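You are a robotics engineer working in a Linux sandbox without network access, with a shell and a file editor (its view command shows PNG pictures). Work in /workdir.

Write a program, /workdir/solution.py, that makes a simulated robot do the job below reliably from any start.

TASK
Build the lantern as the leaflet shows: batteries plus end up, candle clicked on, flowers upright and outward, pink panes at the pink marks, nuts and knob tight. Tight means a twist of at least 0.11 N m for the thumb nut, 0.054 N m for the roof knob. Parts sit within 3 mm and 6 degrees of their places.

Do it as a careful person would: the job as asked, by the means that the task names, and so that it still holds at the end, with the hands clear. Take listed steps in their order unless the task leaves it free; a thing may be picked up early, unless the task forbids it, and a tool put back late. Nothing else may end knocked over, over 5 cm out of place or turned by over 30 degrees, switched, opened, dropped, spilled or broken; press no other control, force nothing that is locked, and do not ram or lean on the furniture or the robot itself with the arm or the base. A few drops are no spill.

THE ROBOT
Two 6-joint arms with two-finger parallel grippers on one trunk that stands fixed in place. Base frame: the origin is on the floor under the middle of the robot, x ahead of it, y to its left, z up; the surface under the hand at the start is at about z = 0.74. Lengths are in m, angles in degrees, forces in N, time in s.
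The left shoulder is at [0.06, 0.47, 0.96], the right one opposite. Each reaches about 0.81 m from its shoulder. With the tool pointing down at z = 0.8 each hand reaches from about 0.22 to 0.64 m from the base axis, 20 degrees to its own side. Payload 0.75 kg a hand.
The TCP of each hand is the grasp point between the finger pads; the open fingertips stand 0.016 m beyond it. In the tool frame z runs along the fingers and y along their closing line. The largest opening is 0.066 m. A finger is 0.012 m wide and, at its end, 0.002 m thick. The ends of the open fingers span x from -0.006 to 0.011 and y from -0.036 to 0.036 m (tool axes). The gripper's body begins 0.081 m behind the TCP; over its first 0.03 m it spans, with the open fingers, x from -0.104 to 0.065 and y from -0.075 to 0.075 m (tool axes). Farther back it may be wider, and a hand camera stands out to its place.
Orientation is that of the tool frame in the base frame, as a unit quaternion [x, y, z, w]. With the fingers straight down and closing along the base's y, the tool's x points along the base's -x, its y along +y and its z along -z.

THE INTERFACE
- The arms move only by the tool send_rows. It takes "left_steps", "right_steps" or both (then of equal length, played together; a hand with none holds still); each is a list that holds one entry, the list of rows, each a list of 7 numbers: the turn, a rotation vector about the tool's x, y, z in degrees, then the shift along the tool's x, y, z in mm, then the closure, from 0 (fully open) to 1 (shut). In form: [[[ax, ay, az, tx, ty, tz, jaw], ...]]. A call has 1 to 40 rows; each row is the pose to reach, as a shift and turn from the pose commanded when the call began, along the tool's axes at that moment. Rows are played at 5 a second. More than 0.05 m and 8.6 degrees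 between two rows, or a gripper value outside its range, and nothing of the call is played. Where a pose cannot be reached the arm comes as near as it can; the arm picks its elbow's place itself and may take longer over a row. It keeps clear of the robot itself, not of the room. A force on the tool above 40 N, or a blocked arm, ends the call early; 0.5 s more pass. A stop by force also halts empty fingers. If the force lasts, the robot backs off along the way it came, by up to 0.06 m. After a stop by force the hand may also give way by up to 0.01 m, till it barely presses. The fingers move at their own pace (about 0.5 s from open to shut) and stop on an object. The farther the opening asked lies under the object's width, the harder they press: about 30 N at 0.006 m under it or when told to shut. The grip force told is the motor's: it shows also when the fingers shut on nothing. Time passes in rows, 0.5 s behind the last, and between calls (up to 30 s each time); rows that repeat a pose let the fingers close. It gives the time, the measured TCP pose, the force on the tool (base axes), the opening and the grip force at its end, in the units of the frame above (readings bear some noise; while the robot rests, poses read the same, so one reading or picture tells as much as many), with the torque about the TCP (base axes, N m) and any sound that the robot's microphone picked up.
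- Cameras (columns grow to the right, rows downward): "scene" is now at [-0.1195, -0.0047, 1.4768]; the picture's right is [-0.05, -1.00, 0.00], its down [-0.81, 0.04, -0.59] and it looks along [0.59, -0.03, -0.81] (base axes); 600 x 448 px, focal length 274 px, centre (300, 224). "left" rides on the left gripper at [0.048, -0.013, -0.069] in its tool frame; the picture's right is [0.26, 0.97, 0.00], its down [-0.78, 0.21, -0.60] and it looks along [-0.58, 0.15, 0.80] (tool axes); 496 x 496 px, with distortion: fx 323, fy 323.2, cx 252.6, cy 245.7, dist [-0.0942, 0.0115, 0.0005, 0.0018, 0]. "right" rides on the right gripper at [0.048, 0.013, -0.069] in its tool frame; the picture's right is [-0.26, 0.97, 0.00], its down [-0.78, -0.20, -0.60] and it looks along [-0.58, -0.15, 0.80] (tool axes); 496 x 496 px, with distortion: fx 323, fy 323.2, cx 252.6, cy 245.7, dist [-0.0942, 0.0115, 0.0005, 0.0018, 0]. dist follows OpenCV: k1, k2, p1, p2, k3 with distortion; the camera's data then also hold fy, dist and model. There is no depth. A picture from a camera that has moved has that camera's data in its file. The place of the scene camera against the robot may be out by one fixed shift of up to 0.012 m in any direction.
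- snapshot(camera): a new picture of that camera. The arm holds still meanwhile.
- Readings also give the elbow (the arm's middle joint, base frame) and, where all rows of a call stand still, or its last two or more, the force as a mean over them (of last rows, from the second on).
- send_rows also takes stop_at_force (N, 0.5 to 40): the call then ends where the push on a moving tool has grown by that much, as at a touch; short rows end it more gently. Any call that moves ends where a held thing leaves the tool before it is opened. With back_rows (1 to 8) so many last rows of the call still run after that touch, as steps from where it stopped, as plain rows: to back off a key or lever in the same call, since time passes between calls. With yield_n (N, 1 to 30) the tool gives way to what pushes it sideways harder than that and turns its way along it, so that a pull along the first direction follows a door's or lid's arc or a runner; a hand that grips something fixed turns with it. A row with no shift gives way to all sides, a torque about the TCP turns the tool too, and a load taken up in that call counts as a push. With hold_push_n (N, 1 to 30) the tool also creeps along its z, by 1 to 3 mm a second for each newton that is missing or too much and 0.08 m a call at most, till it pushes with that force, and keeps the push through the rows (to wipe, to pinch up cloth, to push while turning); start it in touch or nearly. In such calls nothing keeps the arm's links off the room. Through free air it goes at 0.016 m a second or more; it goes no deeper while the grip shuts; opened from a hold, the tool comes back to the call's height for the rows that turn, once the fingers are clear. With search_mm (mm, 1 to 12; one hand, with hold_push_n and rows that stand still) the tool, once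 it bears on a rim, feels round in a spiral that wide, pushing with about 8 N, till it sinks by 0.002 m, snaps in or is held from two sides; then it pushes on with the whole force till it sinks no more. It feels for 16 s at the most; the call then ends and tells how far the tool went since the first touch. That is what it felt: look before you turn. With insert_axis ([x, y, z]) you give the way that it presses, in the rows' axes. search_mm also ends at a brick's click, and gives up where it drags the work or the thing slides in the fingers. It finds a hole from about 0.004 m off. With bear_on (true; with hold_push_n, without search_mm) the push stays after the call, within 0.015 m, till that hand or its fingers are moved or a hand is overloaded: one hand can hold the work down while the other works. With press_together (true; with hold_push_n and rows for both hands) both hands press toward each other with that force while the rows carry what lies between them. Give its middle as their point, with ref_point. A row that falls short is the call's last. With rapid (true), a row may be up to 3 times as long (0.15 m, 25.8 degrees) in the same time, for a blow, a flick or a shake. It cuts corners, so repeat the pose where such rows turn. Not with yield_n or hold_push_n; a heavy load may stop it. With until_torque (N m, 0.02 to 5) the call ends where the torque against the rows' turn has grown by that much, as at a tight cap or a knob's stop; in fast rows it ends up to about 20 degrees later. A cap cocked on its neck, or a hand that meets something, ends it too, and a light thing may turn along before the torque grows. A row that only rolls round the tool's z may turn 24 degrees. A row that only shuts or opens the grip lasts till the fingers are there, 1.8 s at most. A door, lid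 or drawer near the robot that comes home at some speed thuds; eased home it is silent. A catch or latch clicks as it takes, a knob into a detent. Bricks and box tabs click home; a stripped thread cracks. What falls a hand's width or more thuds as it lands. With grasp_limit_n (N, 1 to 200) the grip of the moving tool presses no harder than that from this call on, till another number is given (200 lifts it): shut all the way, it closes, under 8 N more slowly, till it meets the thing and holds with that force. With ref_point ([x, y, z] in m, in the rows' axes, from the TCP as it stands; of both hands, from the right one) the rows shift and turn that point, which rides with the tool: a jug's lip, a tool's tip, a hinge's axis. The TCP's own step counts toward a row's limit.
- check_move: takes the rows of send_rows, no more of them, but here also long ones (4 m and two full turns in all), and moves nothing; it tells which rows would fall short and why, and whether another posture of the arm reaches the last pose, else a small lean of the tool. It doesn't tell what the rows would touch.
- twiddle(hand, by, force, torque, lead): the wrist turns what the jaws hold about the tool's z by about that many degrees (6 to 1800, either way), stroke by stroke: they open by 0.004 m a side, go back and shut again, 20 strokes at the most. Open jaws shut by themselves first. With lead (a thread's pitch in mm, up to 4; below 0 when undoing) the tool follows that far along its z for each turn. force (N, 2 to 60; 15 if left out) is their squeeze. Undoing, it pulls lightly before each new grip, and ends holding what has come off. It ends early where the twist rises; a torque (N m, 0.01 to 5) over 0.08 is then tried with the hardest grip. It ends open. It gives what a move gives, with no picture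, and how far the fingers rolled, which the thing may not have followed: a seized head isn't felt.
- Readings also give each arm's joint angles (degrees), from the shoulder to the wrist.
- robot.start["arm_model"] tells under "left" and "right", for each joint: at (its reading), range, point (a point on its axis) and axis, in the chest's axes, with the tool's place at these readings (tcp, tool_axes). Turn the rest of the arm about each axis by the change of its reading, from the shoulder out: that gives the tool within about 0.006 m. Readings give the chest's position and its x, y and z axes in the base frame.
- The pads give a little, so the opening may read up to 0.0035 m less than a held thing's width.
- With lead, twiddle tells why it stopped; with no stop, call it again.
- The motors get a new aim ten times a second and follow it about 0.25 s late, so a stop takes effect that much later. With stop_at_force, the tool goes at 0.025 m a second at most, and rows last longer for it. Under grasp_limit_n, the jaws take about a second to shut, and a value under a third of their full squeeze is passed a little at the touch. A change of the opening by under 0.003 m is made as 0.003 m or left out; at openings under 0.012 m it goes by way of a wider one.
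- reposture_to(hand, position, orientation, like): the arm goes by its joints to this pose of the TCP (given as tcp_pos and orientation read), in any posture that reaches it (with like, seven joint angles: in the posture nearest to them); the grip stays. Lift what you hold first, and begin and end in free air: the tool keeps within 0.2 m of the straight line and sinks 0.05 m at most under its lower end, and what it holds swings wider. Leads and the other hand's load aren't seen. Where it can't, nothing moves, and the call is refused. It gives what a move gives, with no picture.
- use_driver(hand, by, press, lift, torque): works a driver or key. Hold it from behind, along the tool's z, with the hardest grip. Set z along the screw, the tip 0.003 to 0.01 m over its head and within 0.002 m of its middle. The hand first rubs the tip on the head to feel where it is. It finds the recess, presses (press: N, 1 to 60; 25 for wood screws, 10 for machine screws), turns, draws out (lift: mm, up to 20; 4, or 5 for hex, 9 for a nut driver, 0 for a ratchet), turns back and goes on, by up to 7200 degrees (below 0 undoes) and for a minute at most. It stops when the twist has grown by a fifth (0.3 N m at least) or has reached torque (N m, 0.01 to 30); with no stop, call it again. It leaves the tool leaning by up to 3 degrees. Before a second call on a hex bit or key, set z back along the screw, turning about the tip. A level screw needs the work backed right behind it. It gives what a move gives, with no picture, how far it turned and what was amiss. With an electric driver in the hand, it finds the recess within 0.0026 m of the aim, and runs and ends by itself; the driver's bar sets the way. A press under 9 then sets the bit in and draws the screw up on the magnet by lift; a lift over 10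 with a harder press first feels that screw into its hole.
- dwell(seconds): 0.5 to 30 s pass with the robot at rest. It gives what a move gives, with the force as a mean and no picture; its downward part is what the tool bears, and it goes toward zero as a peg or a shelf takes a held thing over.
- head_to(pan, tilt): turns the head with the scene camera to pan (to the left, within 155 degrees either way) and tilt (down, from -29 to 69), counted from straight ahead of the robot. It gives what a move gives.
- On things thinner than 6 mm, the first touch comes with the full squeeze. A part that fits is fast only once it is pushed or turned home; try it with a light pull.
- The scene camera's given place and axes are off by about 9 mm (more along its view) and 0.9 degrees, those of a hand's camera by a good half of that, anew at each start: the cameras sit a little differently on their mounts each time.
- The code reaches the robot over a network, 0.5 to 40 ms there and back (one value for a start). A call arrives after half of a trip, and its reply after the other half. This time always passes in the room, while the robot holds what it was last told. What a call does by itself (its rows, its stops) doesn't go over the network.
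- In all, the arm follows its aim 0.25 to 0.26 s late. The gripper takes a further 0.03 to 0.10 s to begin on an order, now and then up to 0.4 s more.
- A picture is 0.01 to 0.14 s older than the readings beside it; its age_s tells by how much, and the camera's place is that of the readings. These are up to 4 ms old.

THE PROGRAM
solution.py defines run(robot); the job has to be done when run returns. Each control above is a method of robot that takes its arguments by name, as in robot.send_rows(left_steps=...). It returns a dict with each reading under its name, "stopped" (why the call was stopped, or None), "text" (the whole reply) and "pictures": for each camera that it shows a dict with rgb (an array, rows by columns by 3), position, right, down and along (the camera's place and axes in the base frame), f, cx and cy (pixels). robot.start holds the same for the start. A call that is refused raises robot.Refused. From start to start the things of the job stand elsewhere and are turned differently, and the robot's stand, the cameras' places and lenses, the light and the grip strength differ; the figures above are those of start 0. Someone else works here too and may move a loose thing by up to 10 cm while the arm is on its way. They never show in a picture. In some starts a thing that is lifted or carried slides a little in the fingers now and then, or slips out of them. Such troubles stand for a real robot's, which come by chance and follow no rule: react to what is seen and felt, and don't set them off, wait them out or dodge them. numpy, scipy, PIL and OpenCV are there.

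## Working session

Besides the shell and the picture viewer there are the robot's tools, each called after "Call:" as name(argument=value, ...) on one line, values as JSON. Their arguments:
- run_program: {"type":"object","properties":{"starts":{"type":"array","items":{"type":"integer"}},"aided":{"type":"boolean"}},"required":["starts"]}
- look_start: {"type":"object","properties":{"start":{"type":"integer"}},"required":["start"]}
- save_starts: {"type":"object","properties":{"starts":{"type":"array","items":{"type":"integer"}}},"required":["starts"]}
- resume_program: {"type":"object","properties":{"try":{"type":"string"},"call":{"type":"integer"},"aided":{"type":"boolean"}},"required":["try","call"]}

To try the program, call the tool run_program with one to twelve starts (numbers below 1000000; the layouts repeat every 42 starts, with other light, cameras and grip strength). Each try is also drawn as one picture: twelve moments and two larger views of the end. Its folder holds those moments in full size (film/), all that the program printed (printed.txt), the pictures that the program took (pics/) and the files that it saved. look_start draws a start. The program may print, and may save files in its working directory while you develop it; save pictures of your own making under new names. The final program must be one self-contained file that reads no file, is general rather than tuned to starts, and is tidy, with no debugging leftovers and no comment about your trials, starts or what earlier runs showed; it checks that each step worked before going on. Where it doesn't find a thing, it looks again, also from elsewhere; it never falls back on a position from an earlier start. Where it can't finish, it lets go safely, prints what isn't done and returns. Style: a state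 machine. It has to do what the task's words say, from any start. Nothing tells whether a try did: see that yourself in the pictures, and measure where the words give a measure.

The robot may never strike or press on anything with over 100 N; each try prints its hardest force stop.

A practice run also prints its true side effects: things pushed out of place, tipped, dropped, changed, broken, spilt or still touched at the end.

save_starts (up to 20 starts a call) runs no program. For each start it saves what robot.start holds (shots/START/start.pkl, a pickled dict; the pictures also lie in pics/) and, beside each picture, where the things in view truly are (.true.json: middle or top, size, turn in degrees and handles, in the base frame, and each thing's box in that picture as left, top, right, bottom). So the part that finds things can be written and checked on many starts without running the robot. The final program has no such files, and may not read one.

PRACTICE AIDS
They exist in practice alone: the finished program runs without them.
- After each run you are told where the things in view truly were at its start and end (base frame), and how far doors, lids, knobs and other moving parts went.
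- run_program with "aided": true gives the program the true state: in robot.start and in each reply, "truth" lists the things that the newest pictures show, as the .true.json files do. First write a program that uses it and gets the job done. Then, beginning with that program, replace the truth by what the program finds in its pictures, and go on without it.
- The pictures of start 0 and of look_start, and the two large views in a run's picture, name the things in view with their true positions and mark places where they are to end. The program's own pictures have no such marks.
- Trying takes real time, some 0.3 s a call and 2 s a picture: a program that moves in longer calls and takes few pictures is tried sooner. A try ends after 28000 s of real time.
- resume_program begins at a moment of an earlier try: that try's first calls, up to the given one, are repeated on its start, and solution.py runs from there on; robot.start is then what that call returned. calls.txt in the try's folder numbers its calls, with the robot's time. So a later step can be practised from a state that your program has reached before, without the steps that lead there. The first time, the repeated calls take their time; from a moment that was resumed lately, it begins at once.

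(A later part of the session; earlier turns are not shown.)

```bash
cd /workdir; cat src/s80*; cat src/s50*
```

```text
from s70_skills import *


# ---------------------------------------------------------------- the job, as a state machine

def leaflet_steps(cell):
    """The goals in the leaflet's order; of like parts, those farthest from the robot come first."""
    base, (holder,), (frame,), (roof,) = cell.base, cell.loose(HOLDER), cell.loose(FRAME), cell.loose(ROOF)
    sides = [pose(R=rot_z(k * np.pi / 2)) @ pose((-50, 0, DECK)) for k in range(4)]
    return ([Goal(HOLDER, base, pose((0, 0, POCKET)), 6)]
            + [Goal(BATTERY, holder, pose((0, y, 9.4)), 36.4, drops=(24,)) for y in (-BORE, BORE)]
            + [Goal(CANDLE, holder, pose((0, 0, 9.3)), 36.5, hover=26)]
            + [Goal(POST, base, pose((x, y, POCKET)), ROD_TOP - POCKET) for x, y in RODS]
            + [Goal(PANES[k % 2], base, sides[k], 114, drops=(24, 36, 48), hover=24) for k in (2, 1, 3, 0)]
            + [Goal(FRAME, base, pose((0, 0, POCKET + 120)), 17)]
            + [Goal(NUT, base, pose((x, y, POCKET + 126)), 11.2, drops=(7,), play=11) for x, y in RODS]
            + [Goal(ROOF, frame, pose((0, 0, 0.4)), 5.6)]
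            + [Goal(KNOB, roof, pose((0, 0, 45.5)), 7.6, drops=(6.4,), play=11)])


class Builder:
    """Each state is a method that does one step, checks it, and returns the next state; a Trouble leads to recover."""

    def __init__(self, robot):
        self.cell = Cell(robot)
        self.eyes, self.planner = Eyes(self.cell), Planner(self.cell)
        self.finder, self.skills = Finder(self.cell, self.eyes), Skills(self.cell, self.eyes, self.planner)
        self.goals = leaflet_steps(self.cell)
        self.part = self.move = self.last_seen = None
        self.pictures, self.passed_over = [], []
        self.troubles = self.regrips = 0
        self.ready = self.trusted = False

    def run(self, state):
        while state:
            note(f"[{self.cell.robot.n}]", state.__name__, self.part.kind.name if self.part else "")
            try:
                state = state()
            except Exception as trouble:
                if not isinstance(trouble, Trouble): import traceback; traceback.print_exc(file=sys.stdout)
                self.troubles += 1
                print(f"Trouble: {trouble}")
                state = None if state == self.give_up else self.recover if self.troubles < 10 else self.give_up
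        left = [goal.kind.name for goal in self.goals if goal.builds]
        print("Not done: " + ", ".join(left) if left else "The lantern is built.")

    @property
    def goal(self):
        return self.goals[0]

    def locate_kit(self):
        """With the arms out of the way, the scene camera shows where the kit and the leaflet are."""
        cell = self.cell
        for arm in cell.arms:
            arm.repose(cell.rest_posture(arm))
        for pan, tilt in ((0, 48), (-12, 55), (12, 42), (0, 62)):
            cell.arms[0].call("head_to", pan=pan, tilt=tilt)
            picture = cell.snapshot("scene")
            kit, found = find_kit(picture)
            if found:
                cell.lay_out(kit, find_leaflet(picture))
                return self.calibrate
        print("The kit is not to be seen.")
        return self.give_up

    def calibrate(self):
        """Each hand's camera looks at the base from several sides, which tells where that arm truly is."""
        cell, eyes, target = self.cell, self.eyes, np.array([-30, 0, 30.0])
        cell.expect_anything(True)
        for arm in cell.arms:
            cell.park(arm.partner)
            lines = []
            for elevation in (70, 50, 40, 60, 75, 45, 65):
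                if eyes.looks[arm.hand] >= 3:
                    break
                picture = eyes.watch(arm, target, eyes.base_marks(), elevation, lines[-2:], distances=(280, 320))
                if picture:
                    note("  cal", arm.hand, {k: v and int(100 * v) for k, v in picture.shares.items()})
                    lines.append(target - picture.camera[:3, 3])
                    self.pictures += [picture.cut()] if eyes.looks[arm.hand] else []
            if eyes.looks[arm.hand] < 3:
                raise Trouble(f"the {arm.hand} camera does not make out the base")
        self.ready = True
        return self.search

    def search(self):
        """Looks for all parts whose place is unknown."""
        cell = self.cell
        self.finish()
        cell.expect_anything(True)
        self.finder.search(cell.lost(), self.last_seen, self.pictures)
        cell.expect_anything(False)
        self.pictures, self.last_seen = [], None
        return self.choose

    def candidates(self):
        """The parts that would do for the next goal and whose place is known; one that is stuck in the seat must go first."""
        parts = [part for part in self.cell.loose(self.goal.kind) if part.pose is not None and self.goal.part in (None, part)]
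        return [part for part in parts if self.over_seat(part.pose[:3, 3], 8)] or parts

    def choose(self):
        """Picks out the part for the next goal: the easiest to take, unless that one has given trouble."""
        if not self.goals:
            return self.finish
        parts = self.candidates()
        if not parts:
            raise Trouble(f"found no {self.goal.kind.name}")
        self.part = min(parts, key=lambda part: 4 * self.passed_over.count(part) + self.planner.effort(part)) if parts[1:] else parts[0]
        return self.plan if self.cell.holder(self.part) else self.inspect

    def inspect(self):
        before = self.part.middle
        pictures = self.finder.inspect(self.part)
        if self.part.pose is None:
            self.pictures, self.last_seen = pictures, before
            raise Trouble(f"the {self.part.kind.name} is not where it was")
        self.trusted = self.trusted and length(self.part.middle - before) < 2.5
        return self.plan

    def plan(self):
        """Decides on the next move, or on errands that must come first."""
        part, goal = self.part, self.goal
        self.regrips += 1
        if self.regrips > 12:
            self.regrips = 0
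            raise Trouble(f"gets no fit grip on the {part.kind.name}")
        if isinstance(goal, Errand):
            name, self.move = self.planner.errand_step(goal)
            return getattr(self, name)
        if part.kind in (HOLDER, BATTERY, CANDLE) and not self.cell.holder(part) and goal.detours < 3:
            self.goals[:0] = self.planner.errands(part)
            if self.goal is not goal:
                note("  errands", [errand.kind.name for errand in self.goals[:self.goals.index(goal)]])
                goal.detours += 1
                return self.choose
        name, self.move = self.planner.first_step(part, goal, self.lift())
        note("  chain", name != "clear" and (self.planner.chain[0], self.planner.chain[1][0], self.move.arm.hand if name != "hand_over" else "", goal.drop))
        return getattr(self, name)

    def clear(self):
        """A part that can be taken, but by no grip that leads on, is first put down in the open."""
        self.goal.cleared = True
        self.goals.insert(0, Errand(self.part))
        return self.choose

    def over_seat(self, point, within):
        return isinstance(self.goal, Goal) and length((point - self.goal.pose[:3, 3])[:2]) < within

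    def lift(self):
        """How far the part has to rise to be free; one that is stuck in its seat has farther to go."""
        point = self.part.pose[:3, 3]
        return max(30.0, self.goal.pose[2, 3] + self.goal.depth + 10 - point[2]) if self.over_seat(point, 10) else 30.0

    def pick(self):
        self.planner.failed.append(self.move)
        self.trusted = not self.skills.pick(self.part, self.move, self.lift() + 2, self.trusted)
        self.planner.failed.pop()
        return self.inspect if self.trusted else self.plan

    def hand_over(self):
        self.skills.hand_over(self.part, *self.move)
        return self.plan

    def set_down(self):
        self.skills.set_down(self.move)
        if isinstance(self.goal, Errand):
            self.goal.done = True
        return self.inspect

    def place(self):
        self.planner.failed.append(self.move)
        self.goal.tried = True
        self.skills.place(self.part, self.goal, self.move)
        if self.part.kind is CANDLE and not self.skills.click(self.move.arm):
            raise Trouble("the candle does not click on")
        self.skills.release(self.move)
        return self.verify

    def verify(self):
        """Checks that the part is in its seat, or on its thread."""
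        part, goal = self.part, self.goal
        threaded = part.kind in (NUT, KNOB)
        part.pose = self.finder.check_seat(part, goal, 6.0 * threaded)
        if part.pose is None:
            self.last_seen = goal.pose[:3, 3]
            raise Trouble(f"the {part.kind.name} is not in its place")
        miss = offset(part.pose, goal.pose)
        note("  seated", show(miss), "base", show(offset(self.cell.base.pose, np.eye(4)))[[0, 1, 5]])
        if part.kind is NUT and miss[2] < -1.5:
            part.pose = part.pose @ END_OVER_END[NUT]
            raise Trouble("the thumb nut lies upside down on the frame")
        if length(miss[:2]) > 2.6 or miss[2] > (8.5 if threaded else 3.0) or length(miss[3:]) > (12 if threaded else 5) * DEG:
            raise Trouble(f"the {part.kind.name} is not seated")
        part.pose, part.built = nudged(goal.pose, miss * (1, 1, threaded, 0, 0, 1)), goal.builds
        return self.screw if threaded else self.advance

    def screw(self):
        """Tightens the nut or knob; a lantern that stands too far off for good strokes is first drawn nearer."""
        goal = self.goal
        stroke = self.planner.stroke(self.part, goal.pose[:3, 3])
        if goal.kind is NUT and goal.detours < (1 if stroke else 3) and not (stroke and stroke.angle > 55 * DEG):
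            goal.detours += 1
            self.cell.home = self.planner.nearer_home()
            return self.slide
        if not stroke:
            raise Trouble(f"found no way to turn the {self.part.kind.name}")
        self.skills.screw(self.part, goal, stroke)
        return self.advance

    def slide(self):
        frame = next(part for part in self.cell.parts if part.kind is FRAME)
        for _, _, stance in self.planner.takes(frame, 0.0)[:1]:
            self.skills.slide(stance, self.cell.home)
        return self.screw if self.part else self.choose

    def advance(self):
        """Goes on to the next goal; a lantern that has crept far while a nut was turned is first drawn back."""
        base, done = self.cell.base.pose, self.goals.pop(0)
        if done.builds:
            print(f"The {done.kind.name} is in its place.")
        self.part, self.passed_over, self.planner.failed, self.troubles, self.regrips = None, [], [], 0, 0
        astray = offset(base, pose(self.cell.home))
        crept = length(astray[:2]) > 22 or length(base[:2, 3]) > 34 or abs(astray[5]) > 15 * DEG
        return self.slide if done.kind is NUT and crept else self.choose

    def recover(self):
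        """Frees the hands, and goes on from what they hold and what is known."""
        cell, part, fell_in = self.cell, self.part, False
        for arm in cell.arms:
            if arm.held and arm.empty:
                self.last_seen = apply(arm.tool @ arm.grip, arm.held.kind.middle)
                fell_in = self.over_seat(self.last_seen, 25)
                arm.held.pose = None
                arm.held = None
            if arm.way_out:
                arm.relax()
                self.skills.withdraw(arm)
        if not self.ready:
            return self.calibrate if cell.leaflet else self.locate_kit
        if not self.goals:
            return self.finish
        if self.eyes.base_lost:
            self.finder.watch(60 * UP, ring(0, 0, DECK, 130, 16), 70, [], distances=(300,))
        if cell.holder(part):
            self.skills.examine(cell.holder(part))
            return self.plan
        if part and part.built:
            part.built = False
            return self.verify
        self.passed_over.append(part)
        tried = isinstance(self.goal, Goal) and self.goal.tried
        if part and part.pose is None and (fell_in or (tried and self.troubles % 3 == 2)):
            return self.verify
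        return self.search if self.last_seen is not None or not self.candidates() else self.choose

    def give_up(self):
        """Puts down what is held, if there is a safe place for it, and clears the hands."""
        for arm in self.cell.arms:
            if arm.held and arm.empty:
                arm.held = None
            self.skills.withdraw(arm)
        for arm in self.cell.arms:
            if arm.held:
                self.skills.set_down(self.planner.put_away(arm))
        return self.finish

    def finish(self):
        for arm in sorted(self.cell.arms, key=lambda arm: -self.cell.room(arm, arm.q[None], 100.0)[0]):
            self.cell.park(arm)


def run(robot):
    builder = Builder(robot)
    builder.run(builder.locate_kit)
from s30_vision import *


# ---------------------------------------------------------------- moving an arm

STIFFNESS = np.array([80, 225, 240, 30, 80, 9]) * 1000.0


class Trouble(Exception):
    """A step did not go as planned."""


def travel(a, b):
    """How far the hand's farthest corner moves between tool poses."""
    corners = np.array([[0, 0, 60.0], [-100, 0, -90], [0, 75, -90], [0, -75, -90]])
    return length(apply(a, corners) - apply(b, corners)).max(-1)


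def subdivide(corners, step):
    """Postures along the straight joint path through the corners, about step mm apart."""
    path = [corners[0]]
    for a, b in zip(corners, corners[1:]):
        T = forward(np.linspace(a, b, 5))[0]
        path += list(np.linspace(a, b, int(travel(T[:-1], T[1:]).sum() / step) + 2)[1:])


class Arm:
    """One arm: its readings, its calibration, and commands that allow for sag and friction.

    In a tight place its way_out holds the fingers' opening and the shift that get the hand free.
    """

    def __init__(self, robot, hand):
        self.robot, self.hand, self.partner = robot, hand, None
        self.cal = Calibration(hand, np.eye(4))
        self.held, self.grip, self.width = None, None, 0.0
        self.way_out = None
        self.jaw = 0.0
        self.bias, self.side = np.zeros(6), np.zeros(6)
        self.friction = np.array([0.1, 0.75, 0.2, 0.1, 0.1, 0.1]) * DEG
        self.heard, self.astray = "", False
        self.read(robot.start)
        self.aim = self.q.copy()
        self.command = forward(self.q)[0]

    def read(self, reply):
        p, quaternion = (reply[f"{self.hand}_{key}"] for key in ("tcp_pos", "orientation"))
        self.q = backward(pose(1000 * np.array(p) - SHOULDER[self.hand], Rotation.from_quat(quaternion).as_matrix()))
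        self.gap = 1000 * reply[f"{self.hand}_finger_gap"]
        self.force, self.torque = (np.array(reply[f"{self.hand}_{key}"]) for key in ("ft_force", "wrist_torque"))

    def call(self, control, **arguments):
        """Uses one of the robot's controls and takes both arms' readings from the reply."""
        reply = getattr(self.robot, control)(**arguments)
        self.read(reply)
        self.partner.read(reply)
        self.heard += "".join(line for line in reply["text"].splitlines() if line.startswith("heard"))
        return reply

    @property
    def tool(self):
        return self.cal.tool(self.q)

    @property
    def empty(self):
        """Whether the fingers have shut farther than the held part allows."""
        return self.gap < max(self.width - 5, 0.4)

    @property
    def shape(self):
        return gripper_shape(self.hand, self.gap)

    def sag(self, q):
        wrist = length(forward(q)[1][3, :2])
        return np.array([0, 0.0022 * wrist, 0.5, 0, 0, 0]) * DEG + self.bias

    def rows(self, commands, jaws):
        """Poses (in the shoulder's frame, as read) and closures as the argument of send_rows."""
        steps, turn = [], np.zeros(3)
        for D, jaw in zip(inverse(self.command) @ np.array(commands), jaws):
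            r = rot_log(D[:3, :3])
            turn = min((r, r - 2 * np.pi * unit(r)), key=lambda v: length(v - turn))
            steps.append([float(v) for v in (*turn / DEG, *D[:3, 3], jaw)])
        return {f"{self.hand}_steps": [steps]}

    def reaches(self, postures):
        """Asks the robot whether it would follow a path of postures to the end."""
        picks = np.unique(np.linspace(0, len(postures) - 1, 36).astype(int))
        commands = [forward(q - self.sag(q))[0] for q in np.asarray(postures)[picks]]
        try:
            return "short" not in self.robot.check_move(**self.rows(commands, [self.jaw] * len(commands)))["text"]
        except self.robot.Refused:
            return False

    def send(self, commands, jaw=None, **options):
        """Plays poses as rows; returns why the robot stopped, or None."""
        jaws = np.broadcast_to(self.jaw if jaw is None else jaw, len(commands))
        rows, last = [], self.command
        for T, closure in zip(commands, jaws):
            x = offset(T, last)
            n = int(max(length(x[:3]) / 48, length(x[3:]) / (8.3 * DEG))) + 1
            rows += [(nudged(last, x * k / n), closure) for k in range(1, n + 1)]
            last = T
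        for first in range(0, len(rows), 40):
            reply = self.call("send_rows", **self.rows(*zip(*rows[first:first + 40])), **options)
            self.command, self.jaw = rows[first:first + 40][-1]
            stopped = reply["stopped"] or ("out of reach" if "out of reach" in reply["text"] else None)
            if stopped:
                self.resume()
                self.astray = True
            if self.held and self.empty:
                raise Trouble(f"the {self.held.kind.name} slipped out of the fingers")
            if stopped:
                return stopped
        return None

    def resume(self):
        """After the robot has set its own aim, takes the present posture as the one commanded."""
        self.aim, self.side = self.q.copy(), np.zeros(6)
        self.command = forward(self.q - self.sag(self.q))[0]

    def play(self, postures, strain=0.0):
        """Goes through postures, one per row, leading each moving joint by its friction and by a strain.

        When the shoulder starts the other way, its lead is changed over gently, or the arm would overshoot.
        """
        commands = []
        for q in postures:
            side = np.where(np.abs(q - self.aim) > 0.04 * DEG, np.sign(q - self.aim), self.side)
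            leads = [(self.aim, self.side + share * (side - self.side)) for share in (0.6, 0.9) if not commands and side[1] != self.side[1]]
            commands += [forward(at - self.sag(at) + lead * self.friction + strain)[0] for at, lead in leads + [(q, side)]]
            self.aim, self.side = q, side
        return self.send(commands + commands[-1:])

    def strain(self, point, force):
        """How far the joints give when the hand pushes down at a point with a force."""
        return -force * self.cal.by_joints(self.aim, point)[2] / STIFFNESS

    def adapt(self, before):
        """Learns sag and friction from where a slow move through free air came to rest."""
        miss = np.clip(self.q - self.aim, -DEG, DEG) * ((self.aim - before) * self.side > 0.5 * DEG)
        self.bias += 0.2 * miss
        self.friction = np.clip(self.friction - 0.15 * miss * self.side, 0, 1.2 * DEG)

    def sweep(self, path, speeds):
        """A move through free air along postures, each passed at its speed in mm a row, easing in and out."""
        T = forward(path)[0]
        turns = length(Rotation.from_matrix(T[1:, :3, :3] @ np.swapaxes(T[:-1, :3, :3], 1, 2)).as_rotvec())
        way = np.r_[0, np.cumsum(np.maximum(length(np.diff(T[:, :3, 3], axis=0)), turns / DEG * 5.5) / speeds[1:] + 1e-6)]
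        n = int(way[-1]) + 3
        pace = np.minimum(np.minimum(np.arange(1, n + 1), np.arange(n, 0, -1)), 3) + 0.0
        marks = np.cumsum(pace) / pace.sum() * way[-1]
        return self.play(np.stack([np.interp(marks, way, path[:, j]) for j in range(6)], 1))

    def glide(self, goal, step=8.0, free=False, partly=False):
        """A straight move, step mm a row; if partly will do, as far as the arm reaches."""
        before, start = self.aim, self.cal.tool(self.aim)
        x, n = offset(goal, start), int(travel(goal, start) / step) + 1
        postures = self.cal.joints(np.array([nudged(start, x * k / n) for k in range(1, n + 1)]))
        reached = np.cumprod(joint_room(postures) > -6 * DEG) > 0
        if not reached.all() and not partly:
            raise Trouble("the arm does not reach")
        stopped = self.play(postures[reached])
        if free and not stopped:
            self.adapt(before)
        return stopped

    def miss(self, goal, point):
        return apply(self.tool, point) - apply(goal, point)

    def settle(self, goal, point, tolerance=1.0, height=2.0, tries=4, correction=0.0):
        """Corrects the aim in free air until a point of the tool is read to be where the goal has it.

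        Returns the correction, which is best kept for the next few millimetres.
        """
        correction = correction + np.zeros(3)
        for _ in range(tries):
            miss = self.miss(goal, point)
            miss *= np.r_[[length(miss[:2]) > tolerance] * 2, abs(miss[2]) > height]
            if not miss.any():
                break
            correction -= 0.7 * miss
            if length(correction) > 10:
                raise Trouble(f"the {self.hand} hand is held back by something")
            if self.glide(shifted(goal, correction), 4.0):
                raise Trouble(f"the {self.hand} arm was stopped")
        return correction

    def relax(self):
        """Stops pushing on whatever the hand touches."""
        pushing = self.command
        self.resume()
        command, self.command = self.command, pushing
        self.send([command])

    def open_to(self, gap):
        """Sets the fingers' opening; if they meet something on their way apart, they give way to it."""
        jaw = float(np.clip(1 - gap / WIDEST, 0, 1))
        if abs(jaw - self.jaw) > 0.03:
            self.send([self.command] * 2, jaw)
            if self.gap < gap - 10:
                self.send([self.command] * 4, jaw)
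            if self.gap < gap - 10:
                self.send([self.command] * 2, 1 - max(self.gap - 1, 0) / WIDEST)

    def shut(self, force=200):
        self.send([self.command] * 3, 1.0, grasp_limit_n=force)

    def repose(self, q):
        """Commands a posture outright, which also makes the commanded pose known again."""
        self.aim, self.side, self.astray = q, np.zeros(6), False
        self.command = forward(q - self.sag(q))[0]
        self.call("reposture_to", hand=self.hand, position=list((self.command[:3, 3] + SHOULDER[self.hand]) / 1000),
                  orientation=list(Rotation.from_matrix(self.command[:3, :3]).as_quat()))
```

```bash
cd /workdir; cat src/s60*
```

```text
from s58_find import *


# ---------------------------------------------------------------- choosing grips

NEVER = 1e3


class Stance:
    """How an arm holds a part at one place: the poses, and the way in and out for the open hand."""

    def __init__(self, arm, part_pose, tool, width, opening, way, cost):
        self.arm, self.part_pose, self.tool, self.width = arm, part_pose, tool, width
        self.opening, self.way, self.cost = opening, way, cost


class Stroke:
    """A grip on a round part and the angles about the upright between which the arm can swing it, clockwise."""

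    def __init__(self, arm, grip, width, first, angle, cost):
        self.arm, self.grip, self.width, self.first, self.angle, self.cost = arm, grip, width, first, angle, cost

    def tools(self, centre, start=0.0, end=1.0, sink=0.0):
        """The tool's poses, about 7.5 degrees apart, along a share of the stroke."""
        share = np.linspace(0, 1, int(abs(end - start) * self.angle / (7.4 * DEG)) + 2)
        angles = self.first - (start + (end - start) * share) * self.angle
        return pose(centre - sink * share[:, None] * UP, rot_z(angles)) @ self.grip

    def postures(self, *way):
        return self.arm.cal.joints(self.tools(*way))


def reach_cost(q):
    room = joint_room(q)
    return np.where(room > 0, 5 * np.exp(-np.maximum(room, 0) / (3 * DEG)) + np.exp(-np.maximum(room, 0) / (12 * DEG)), NEVER)


def gap_cost(gap, least):
    return np.where(gap > least, 3 * np.exp(-np.maximum(gap - least, 0) / 4), NEVER)


def doubt(stance, failed):
    """The extra cost of a stance that is much like those that have failed."""
    return sum(4 * np.exp(-length(offset(stance.tool, other.tool) * np.repeat([1 / 30, 1 / (15 * DEG)], 3)) ** 2) for other in failed)


class Planner:
    """Finds a chain of grips that brings a part to its place, by hand-overs or set-downs if need be."""

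    def __init__(self, cell):
        self.cell, self.failed = cell, []

    def stances(self, arm, part, places, tools, widths, rise, play, askew=False):
        """For each grip the best stance with the part at one of the places, or None.

        The hand must be able to rise by rise with the part, and to come and go opened by play; its tips may brush the ground.
        If the places are askew, the part lies as it was seen until the fingers turn it.
        """
        things = [(thing[0], shifted(thing[1], -2 * UP)) if thing is self.cell.ground else thing for thing in self.cell.things([part])]
        around, itself = things + [(part.shape, part.pose)] * askew, [(part.shape, np.eye(4))]
        best = [None] * len(tools)
        for width in np.unique(widths):
            g, v = combinations(np.flatnonzero(widths == width), range(len(places)))
            T = places[v] @ tools[g]
            heights = np.linspace(0, rise, int(rise / 30) + 2)
            cost = np.max([reach_cost(arm.cal.joints(shifted(T, h * UP))) for h in (0, rise)], 0)
            g, v, T, cost = (a[cost < NEVER] for a in (g, v, T, cost))
            opening = min(WIDEST, width + play)
            hand, gap = gripper_shape(arm.hand, opening), np.full(len(T), 14.0)
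            gap = np.minimum(gap, clearance(FOREARM_SHAPE, arm.cal.forearm(arm.cal.joints(T)), things, 22.0) - 8) if len(T) else gap
            for shape, h in [(hand, 0)] + [(gripper_shape(arm.hand, width), h) for h in heights]:
                k = np.flatnonzero(gap > 0)
                if len(k):
                    room = clearance(shape, shifted(T[k], h * UP), around if shape is hand else things, 14.0)
                    gap[k] = np.minimum(gap[k], room if shape is hand else room + 1 if h else 3 * room)
            g, v, T, cost, gap = (a[gap > 0] for a in (g, v, T, cost, gap))
            if not len(T):
                continue
            upward = unit(UP - T[:, 2, 1:2] * T[:, :3, 1])
            for way in (-T[:, :3, 2], unit(upward - T[:, :3, 2]), upward):
                free = gap
                for d in (12, 25, 45):
                    free = np.minimum(free, clearance(hand, shifted(T, d * way), around, 14.0) + 0.05 * d)
                free = np.where(clearance(hand, inverse(places[v]) @ shifted(T, 45 * way), itself, 8.0) < 2, -1, free)
                total = np.maximum(cost, reach_cost(arm.cal.joints(shifted(T, 45 * way)))) + gap_cost(free, 0.5) + 1.5 * askew
                for k in np.flatnonzero(total < NEVER):
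                    if best[g[k]] is None or total[k] < best[g[k]].cost - 0.05:
                        best[g[k]] = Stance(arm, places[v[k]], T[k], width, opening, way[k], total[k])
        return best

    def ranked(self, part, places, rise, play, askew=False):
        """(arm, number of the grip, stance) for all grips that serve at one of the places, best first."""
        kind, found = part.kind, []
        for arm in [arm for arm in self.cell.arms if arm.held in (None, part)]:
            for g, stance in enumerate(self.stances(arm, part, places, kind.tools, kind.widths, rise, play, askew)):
                if stance:
                    stance.cost += kind.costs[g] / 2 + doubt(stance, self.failed)
                    found.append((arm, g, stance))
        return sorted(found, key=lambda entry: entry[2].cost)

    def takes(self, part, lift=30.0):
        """The ranked grips on a part where it lies; failing easy ones, also those that turn or tip a light part into line."""
        kind, T = part.kind, part.pose
        found = self.ranked(part, kind.variants(T), lift, 14)
        if kind in (BATTERY, HOLDER, NUT, ROOF, KNOB) and not (found and found[0][2].cost < 4):
            if kind in (HOLDER, ROOF) or abs(T[2, 2]) < 0.5:
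                places = [kind.variants(about(part.middle, rot_z(a * DEG)) @ T) for a in (-24, -12, 12, 24)]
            else:
                pinch = (25 + 17 * T[2, 2] if kind is BATTERY else 10) * UP
                places = [kind.variants(T) @ about(pinch, rot_x(a * DEG)) for a in (-12, 12)]
            found += self.ranked(part, np.vstack(places), lift, 20, True)
        return sorted(found, key=lambda entry: entry[2].cost)

    def effort(self, part):
        """The cost of the easiest grip on a part where it lies."""
        return min([stance.cost for _, _, stance in self.takes(part)[:1]] + [30])

    def errands(self, part):
        """What has to be done first if posts or a pane bar the way to a part.

        Posts are stood aside. A pane stands only in its slot, so the other hand keeps it while the part itself is moved.
        """
        cell, everything = self.cell, self.cell.parts
        near = sorted((p for p in cell.loose(POST, *PANES) if p.pose is not None), key=lambda p: length(p.middle - part.middle))[:2]
        least, blockers, taker = self.effort(part), [], None
        for group in [[p] for p in near] + [near] * all(p.kind is POST for p in near):
            if least > 6 and group:
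                cell.parts = [p for p in everything if p not in group]
                takes, cell.parts = self.takes(part), everything
                if takes and takes[0][2].cost + 2.5 * len(group) < least:
                    least, blockers, taker = takes[0][2].cost + 2.5 * len(group), group, takes[0][0]
        if all(p.kind is POST for p in blockers):
            return [Errand(post) for post in blockers]
        pane = blockers[0]
        stand = Part(STAND, pose((*min(STANDS, key=lambda stand: length(pane.middle[:2] - stand)), 0)))
        return [Errand(pane, taker.partner), Errand(part), Goal(pane.kind, stand, np.eye(4), 16, hover=28, part=pane)]

    def meeting(self, part, giver, held, width, taker, g):
        """Where and how the taker can get grip g on a part that the giver holds by the tool pose held."""
        kind = part.kind
        wanted = kind.variants(np.eye(4)) @ kind.tools[g]
        opening = min(WIDEST, kind.widths[g] + 16)
        mine, theirs = gripper_shape(giver.hand, min(WIDEST, width + 12)), gripper_shape(taker.hand, opening)
        giving = [(gripper_shape(giver.hand, width), held), (mine, held), (mine, held @ pose((0, 0, -15)))]
        gap = np.min([clearance(gripper_shape(taker.hand, kind.widths[g]), wanted, giving, 12.0)]
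                     + [clearance(theirs, wanted @ pose((0, 0, -d)), giving[:1], 12.0) for d in (0, 10, 25)], 0)
        best = None, NEVER
        for k in np.argsort(-gap, kind="stable")[:6]:
            if gap[k] < 3:
                break
            heading, pitch, roll, x, y = combinations(np.arange(-100, 101, 20) * DEG, np.arange(10, 111, 20) * DEG,
                                                      np.arange(0, 360, 30) * DEG, (400, 470), (-120, 0, 120))
            toward = -1 if giver.hand == "left" else 1
            T = inverse(self.cell.kit) @ pose(np.c_[x, y, 1060 + 0 * x], aimed(toward * 70 * DEG + heading, pitch, roll))
            place = T @ inverse(held)
            q_giver, q_taker = giver.cal.joints(T), taker.cal.joints(place @ wanted[k])
            cost = (gap_cost(gap[k], 3) + reach_cost(q_giver) + reach_cost(q_taker) + 0.5 * (1 - place[:, 2, 2])
                    + reach_cost(taker.cal.joints(place @ wanted[k] @ pose((0, 0, -50))))
                    + reach_cost(giver.cal.joints(T @ pose((0, 0, -50)))))
            for n in np.argsort(cost)[:8]:
                if cost[n] < best[1] and self.cell.elbow_room(giver, q_giver[n], q_taker[n])[0] > 15:
                    things = self.cell.things([part])
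                    if min(clearance(shape, at, things)[0] for shape, at in
                           ((mine, T[n]), (theirs, place[n] @ wanted[k]), (part.shape, place[n]))) > 22:
                        tool = place[n] @ wanted[k]
                        best = (q_giver[n], Stance(taker, place[n], tool, kind.widths[g], opening, -tool[:3, 2], cost[n])), cost[n]
        return best

    def free_spots(self, part):
        """Poses in which the part can stand on the mat with the most room around it; tall parts and low ones are kept apart."""
        cell = self.cell
        x, y = combinations(np.arange(MAT[0] + 30, MAT[1] - 20, 15), np.arange(MAT[2] + 40, MAT[3] - 30, 15))
        spots = pose(np.c_[x, y, 0 * x])
        shunned = [cell.base] + cell.loose(HOLDER, BATTERY, CANDLE) if part.kind is POST else cell.loose(POST, *PANES)
        apart = np.min([np.hypot(x - p.middle[0], y - p.middle[1]) for p in shunned if p.pose is not None] + [0 * x + 220], 0)
        room = clearance(part.shape, spots, [thing for thing in cell.things([part]) if thing is not cell.ground], 45.0)
        merit = np.where(room > 8, 0.6 * room + 0.22 * apart - 0.04 * np.abs(y + cell.kit[1, 3]), -NEVER)
        chosen = []
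        while len(chosen) < 5 and merit.max() > -NEVER:
            chosen.append(spots[merit.argmax()])
            merit[length(spots[:, :3, 3] - chosen[-1][:3, 3]) < 60] = -NEVER
        return chosen

    def resting_places(self, part):
        """Poses in which a part can be left: a pane in a free stand, anything else on the mat, upright ones first."""
        panes = [p for p in self.cell.loose(*PANES) if p.pose is not None and p is not part]
        for stand in STANDS if part.kind in PANES else ():
            if all(length(pane.middle[:2] - stand) > 20 for pane in panes):
                yield pose((*stand, 0))
        for R, spot, yaw in itertools.product(part.kind.rests or [np.eye(3)], self.free_spots(part), np.arange(8) * np.pi / 4):
            T = spot @ pose(R=rot_z(yaw) @ R) @ pose(-part.kind.middle)
            yield shifted(T, -apply(T, part.shape.skin)[:, 2].min() * UP)

    def put_away(self, arm):
        """An easy stance that rests the held part."""
        part, best = arm.held, None
        for T in self.resting_places(part):
            stance = self.stances(arm, part, part.kind.variants(T), inverse(arm.grip)[None], np.array([arm.width]), 30, 10)[0]
            if stance and (not best or stance.cost < best.cost - 0.5):
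                best = stance
            if best and best.cost < 2:
                break
        if not best:
            raise Trouble(f"found no place to put the {part.kind.name} down")
        return best

    def stroke(self, part, centre):
        """The best of the widest turns that the arms can give a round part at centre by grips from above, or None."""
        kind, n, step, found = part.kind, 48, 7.5 * DEG, []
        things = self.cell.things([part])
        for arm, (tool, width) in itertools.product(self.cell.arms, zip(kind.tools, kind.widths)):
            pitch = angle_between(tool[:3, 2], -UP)
            T = pose(centre, rot_z(np.arange(n) * step)) @ tool
            q = arm.cal.joints(T)
            room = np.minimum(joint_room(q), joint_room(arm.cal.joints(shifted(T, 14 * UP))))
            k = np.flatnonzero(room > 3 * DEG)
            if pitch > 65 * DEG or not len(k):
                continue
            free = np.zeros(n, bool)
            free[k] = np.minimum(clearance(gripper_shape(arm.hand, width + 11), T[k], things, 5.0) + 8,
                                 clearance(FOREARM_SHAPE, arm.cal.forearm(q[k]), things, 12.0)) > 9
            joined = free & np.roll(free, -1) & (np.abs(q - np.roll(q, -1, 0)).max(1) < 20 * DEG)
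            runs = [next((m for m in range(20) if not joined[(first + m) % n]), 20) for first in range(n)]
            first = max(range(n), key=lambda i: (runs[i], room[np.arange(i, i + runs[i] + 1) % n].min()))
            if runs[first] > 3:
                found.append(Stroke(arm, tool, width, (first + runs[first]) * step, runs[first] * step, 20 / runs[first] + 0.5 * pitch))
        return min(found, key=lambda stroke: stroke.cost, default=None)

    def nearer_home(self):
        """A free place for the lantern, at most 22 mm from its first one, that is well within the reach of both arms."""
        cell = self.cell
        ideal = np.mean([arm.cal.shoulder[:3, 3] for arm in cell.arms], 0) + (380, 0, 0)
        places = np.vstack([ring(0, 0, 0, radius, 16) for radius in (0, 11, 22)])
        things = [thing for thing in cell.things([part for part in cell.parts if part.built]) if thing is not cell.ground]
        return places[np.argmin(length((places - ideal)[:, :2]) + 4 * gap_cost(clearance(BASE.shape, pose(places), things), 2))]

    def first_step(self, part, goal, lift):
        """The next move of the cheapest chain for a part: (name of the state, what it needs)."""
        kind = part.kind
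        ends = self.ranked(part, goal.places, goal.rise, goal.play)
        while goal.drops[1:] and not (ends and ends[0][2].cost < 3.5):
            goal.drops = goal.drops[1:]
            ends = self.ranked(part, goal.places, goal.rise, goal.play)
        holder = self.cell.holder(part)
        if holder:
            held = inverse(holder.grip)
            direct = self.stances(holder, part, goal.places, held[None], np.array([holder.width]), goal.rise, goal.play)[0]
            if direct:
                direct.cost += doubt(direct, self.failed)
            begins = [(holder, held, holder.width, 0.0, direct, None)]
        else:
            direct = {(arm, g): stance for arm, g, stance in ends}
            begins = [(arm, kind.tools[g], kind.widths[g], stance.cost, direct.get((arm, g)), stance)
                      for arm, g, stance in self.takes(part, lift)]
        best = min([(cost + end.cost, ("place", end), pick) for _, _, _, cost, end, pick in begins if end],
                   key=lambda chain: chain[0], default=(NEVER, None, None))
        for extra, step in ((4, self.by_hand_over), (5, self.by_set_down), (9, self.by_two_hand_overs)):
            if best[0] > extra + (4 if holder else 1) and begins and ends:
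                costs = [(arm, g, stance.cost) for arm, g, stance in ends]
                chains = [(cost + extra, *rest) for cost, *rest in step(part, begins, costs, best[0] - extra)]
                best = min([best] + chains, key=lambda chain: chain[0])
        if best[1] is None:
            if begins and ends and kind.rests and not goal.cleared:
                return "clear", None
            raise Trouble(f"found no way to bring the {kind.name} to its place")
        self.chain = best
        return best[1] if holder else ("pick", best[2])

    def errand_step(self, errand):
        """The next move for a part that is to go aside or to be kept."""
        part, holder = errand.part, self.cell.holder(errand.part)
        if errand.done or (holder and holder is errand.keeper):
            return "advance", None
        if holder and not errand.keeper:
            return "set_down", self.put_away(holder)
        if holder:
            ends = [(errand.keeper, g, cost) for g, cost in enumerate(part.kind.costs)]
            chains = self.by_hand_over(part, [(holder, inverse(holder.grip), holder.width, 0.0, None, None)], ends, NEVER)
            moves = [move for _, move, _ in sorted(chains, key=lambda chain: chain[0])]
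        else:
            moves = [("pick", stance) for _, _, stance in self.takes(part)]
        if not moves:
            raise Trouble(f"found no way to move the {part.kind.name} aside")
        return moves[0]

    def by_hand_over(self, part, begins, ends, bound):
        pairs = [(begin[3] + end[2], begin, end) for begin in begins for end in ends if begin[0] is not end[0]]
        pairs.sort(key=lambda pair: pair[0] - 0.02 * min(60, length(apply(pair[1][1], PAD) - apply(part.kind.tools[pair[2][1]], PAD)))
                   - angle_between(pair[1][1][:3, 2], part.kind.tools[pair[2][1]][:3, 2]) / 2)
        found = 0
        for cost, (giver, held, width, _, _, pick), (taker, g, _) in pairs[:300]:
            if cost < bound and found < 6:
                meeting, more = self.meeting(part, giver, held, width, taker, g)
                if meeting:
                    found += 1
                    yield cost + more, ("hand_over", meeting), pick

    def by_two_hand_overs(self, part, begins, ends, bound):
        kind = part.kind
        for giver, held, width, cost, _, pick in begins[:3]:
            taker = giver.partner
            for g in np.argsort(kind.tools[:, :3, 2] @ held[:3, 2] - 0.01 * length(kind.tools[:, :3, 3] - held[:3, 3]))[:40:4]:
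                meeting, more = self.meeting(part, giver, held, width, taker, g)
                if meeting:
                    onward = self.by_hand_over(part, [(taker, kind.tools[g], kind.widths[g], cost + more, None, None)], ends, bound)
                    for total, _, _ in itertools.islice(onward, 1):
                        yield total, ("hand_over", meeting), pick
                        return

    def by_set_down(self, part, begins, ends, bound):
        kind = part.kind
        if kind in (POST, BATTERY, FRAME, *PANES):
            return
        for spot in self.free_spots(part):
            places, onward, there = kind.variants(spot), NEVER, []
            for arm in self.cell.arms:
                grips = [(g, cost) for owner, g, cost in ends if owner is arm][:12]
                mine = [begin for begin in begins if begin[0] is arm][:12]
                if grips:
                    index = [g for g, _ in grips]
                    again = self.stances(arm, part, places, kind.tools[index], kind.widths[index], 30, 14)
                    onward = min([onward] + [stance.cost + cost for stance, (_, cost) in zip(again, grips) if stance])
                if mine:
                    there += zip(mine, self.stances(arm, part, places, *(np.array([begin[n] for begin in mine]) for n in (1, 2)), 30, 10))
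            for begin, stance in there:
                if stance and onward < bound:
                    yield begin[3] + stance.cost + onward, ("set_down", stance), begin[5]


class Goal:
    """Where any part of a kind, or a certain part, belongs against a parent.

    It meets the mouth of its seat depth above that pose. It is let go, with the fingers opened by play,
    at the lowest of the heights drops that the hand can come down to.
    """

    def __init__(self, kind, parent, relative, depth, drops=(0.0,), play=8.0, hover=12.0, part=None):
        self.kind, self.parent, self.relative, self.part = kind, parent, relative, part
        self.depth, self.drops, self.play, self.hover = depth, drops, play, hover
        self.tried, self.cleared, self.detours = False, False, 0

    @property
    def builds(self):
        """Whether this is a step of the leaflet, and not a part's return to its stand."""
        return self.parent.kind is not STAND

    @property
    def drop(self):
        return self.drops[0]

    @property
    def rise(self):
        return self.depth - self.drop + self.hover

    @property
    def pose(self):
        T = self.parent.pose @ self.relative
        return pose(T[:3, 3], turn_onto(T[:3, 2], UP) @ T[:3, :3])

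    @property
    def places(self):
        return self.kind.variants(shifted(self.pose, self.drop * UP))


class Errand:
    """A part that must make way: it is to be stood aside or, if an arm is named, to be kept in that hand."""

    builds = False

    def __init__(self, part, keeper=None):
        self.part, self.kind, self.keeper, self.done = part, part.kind, keeper, False
```

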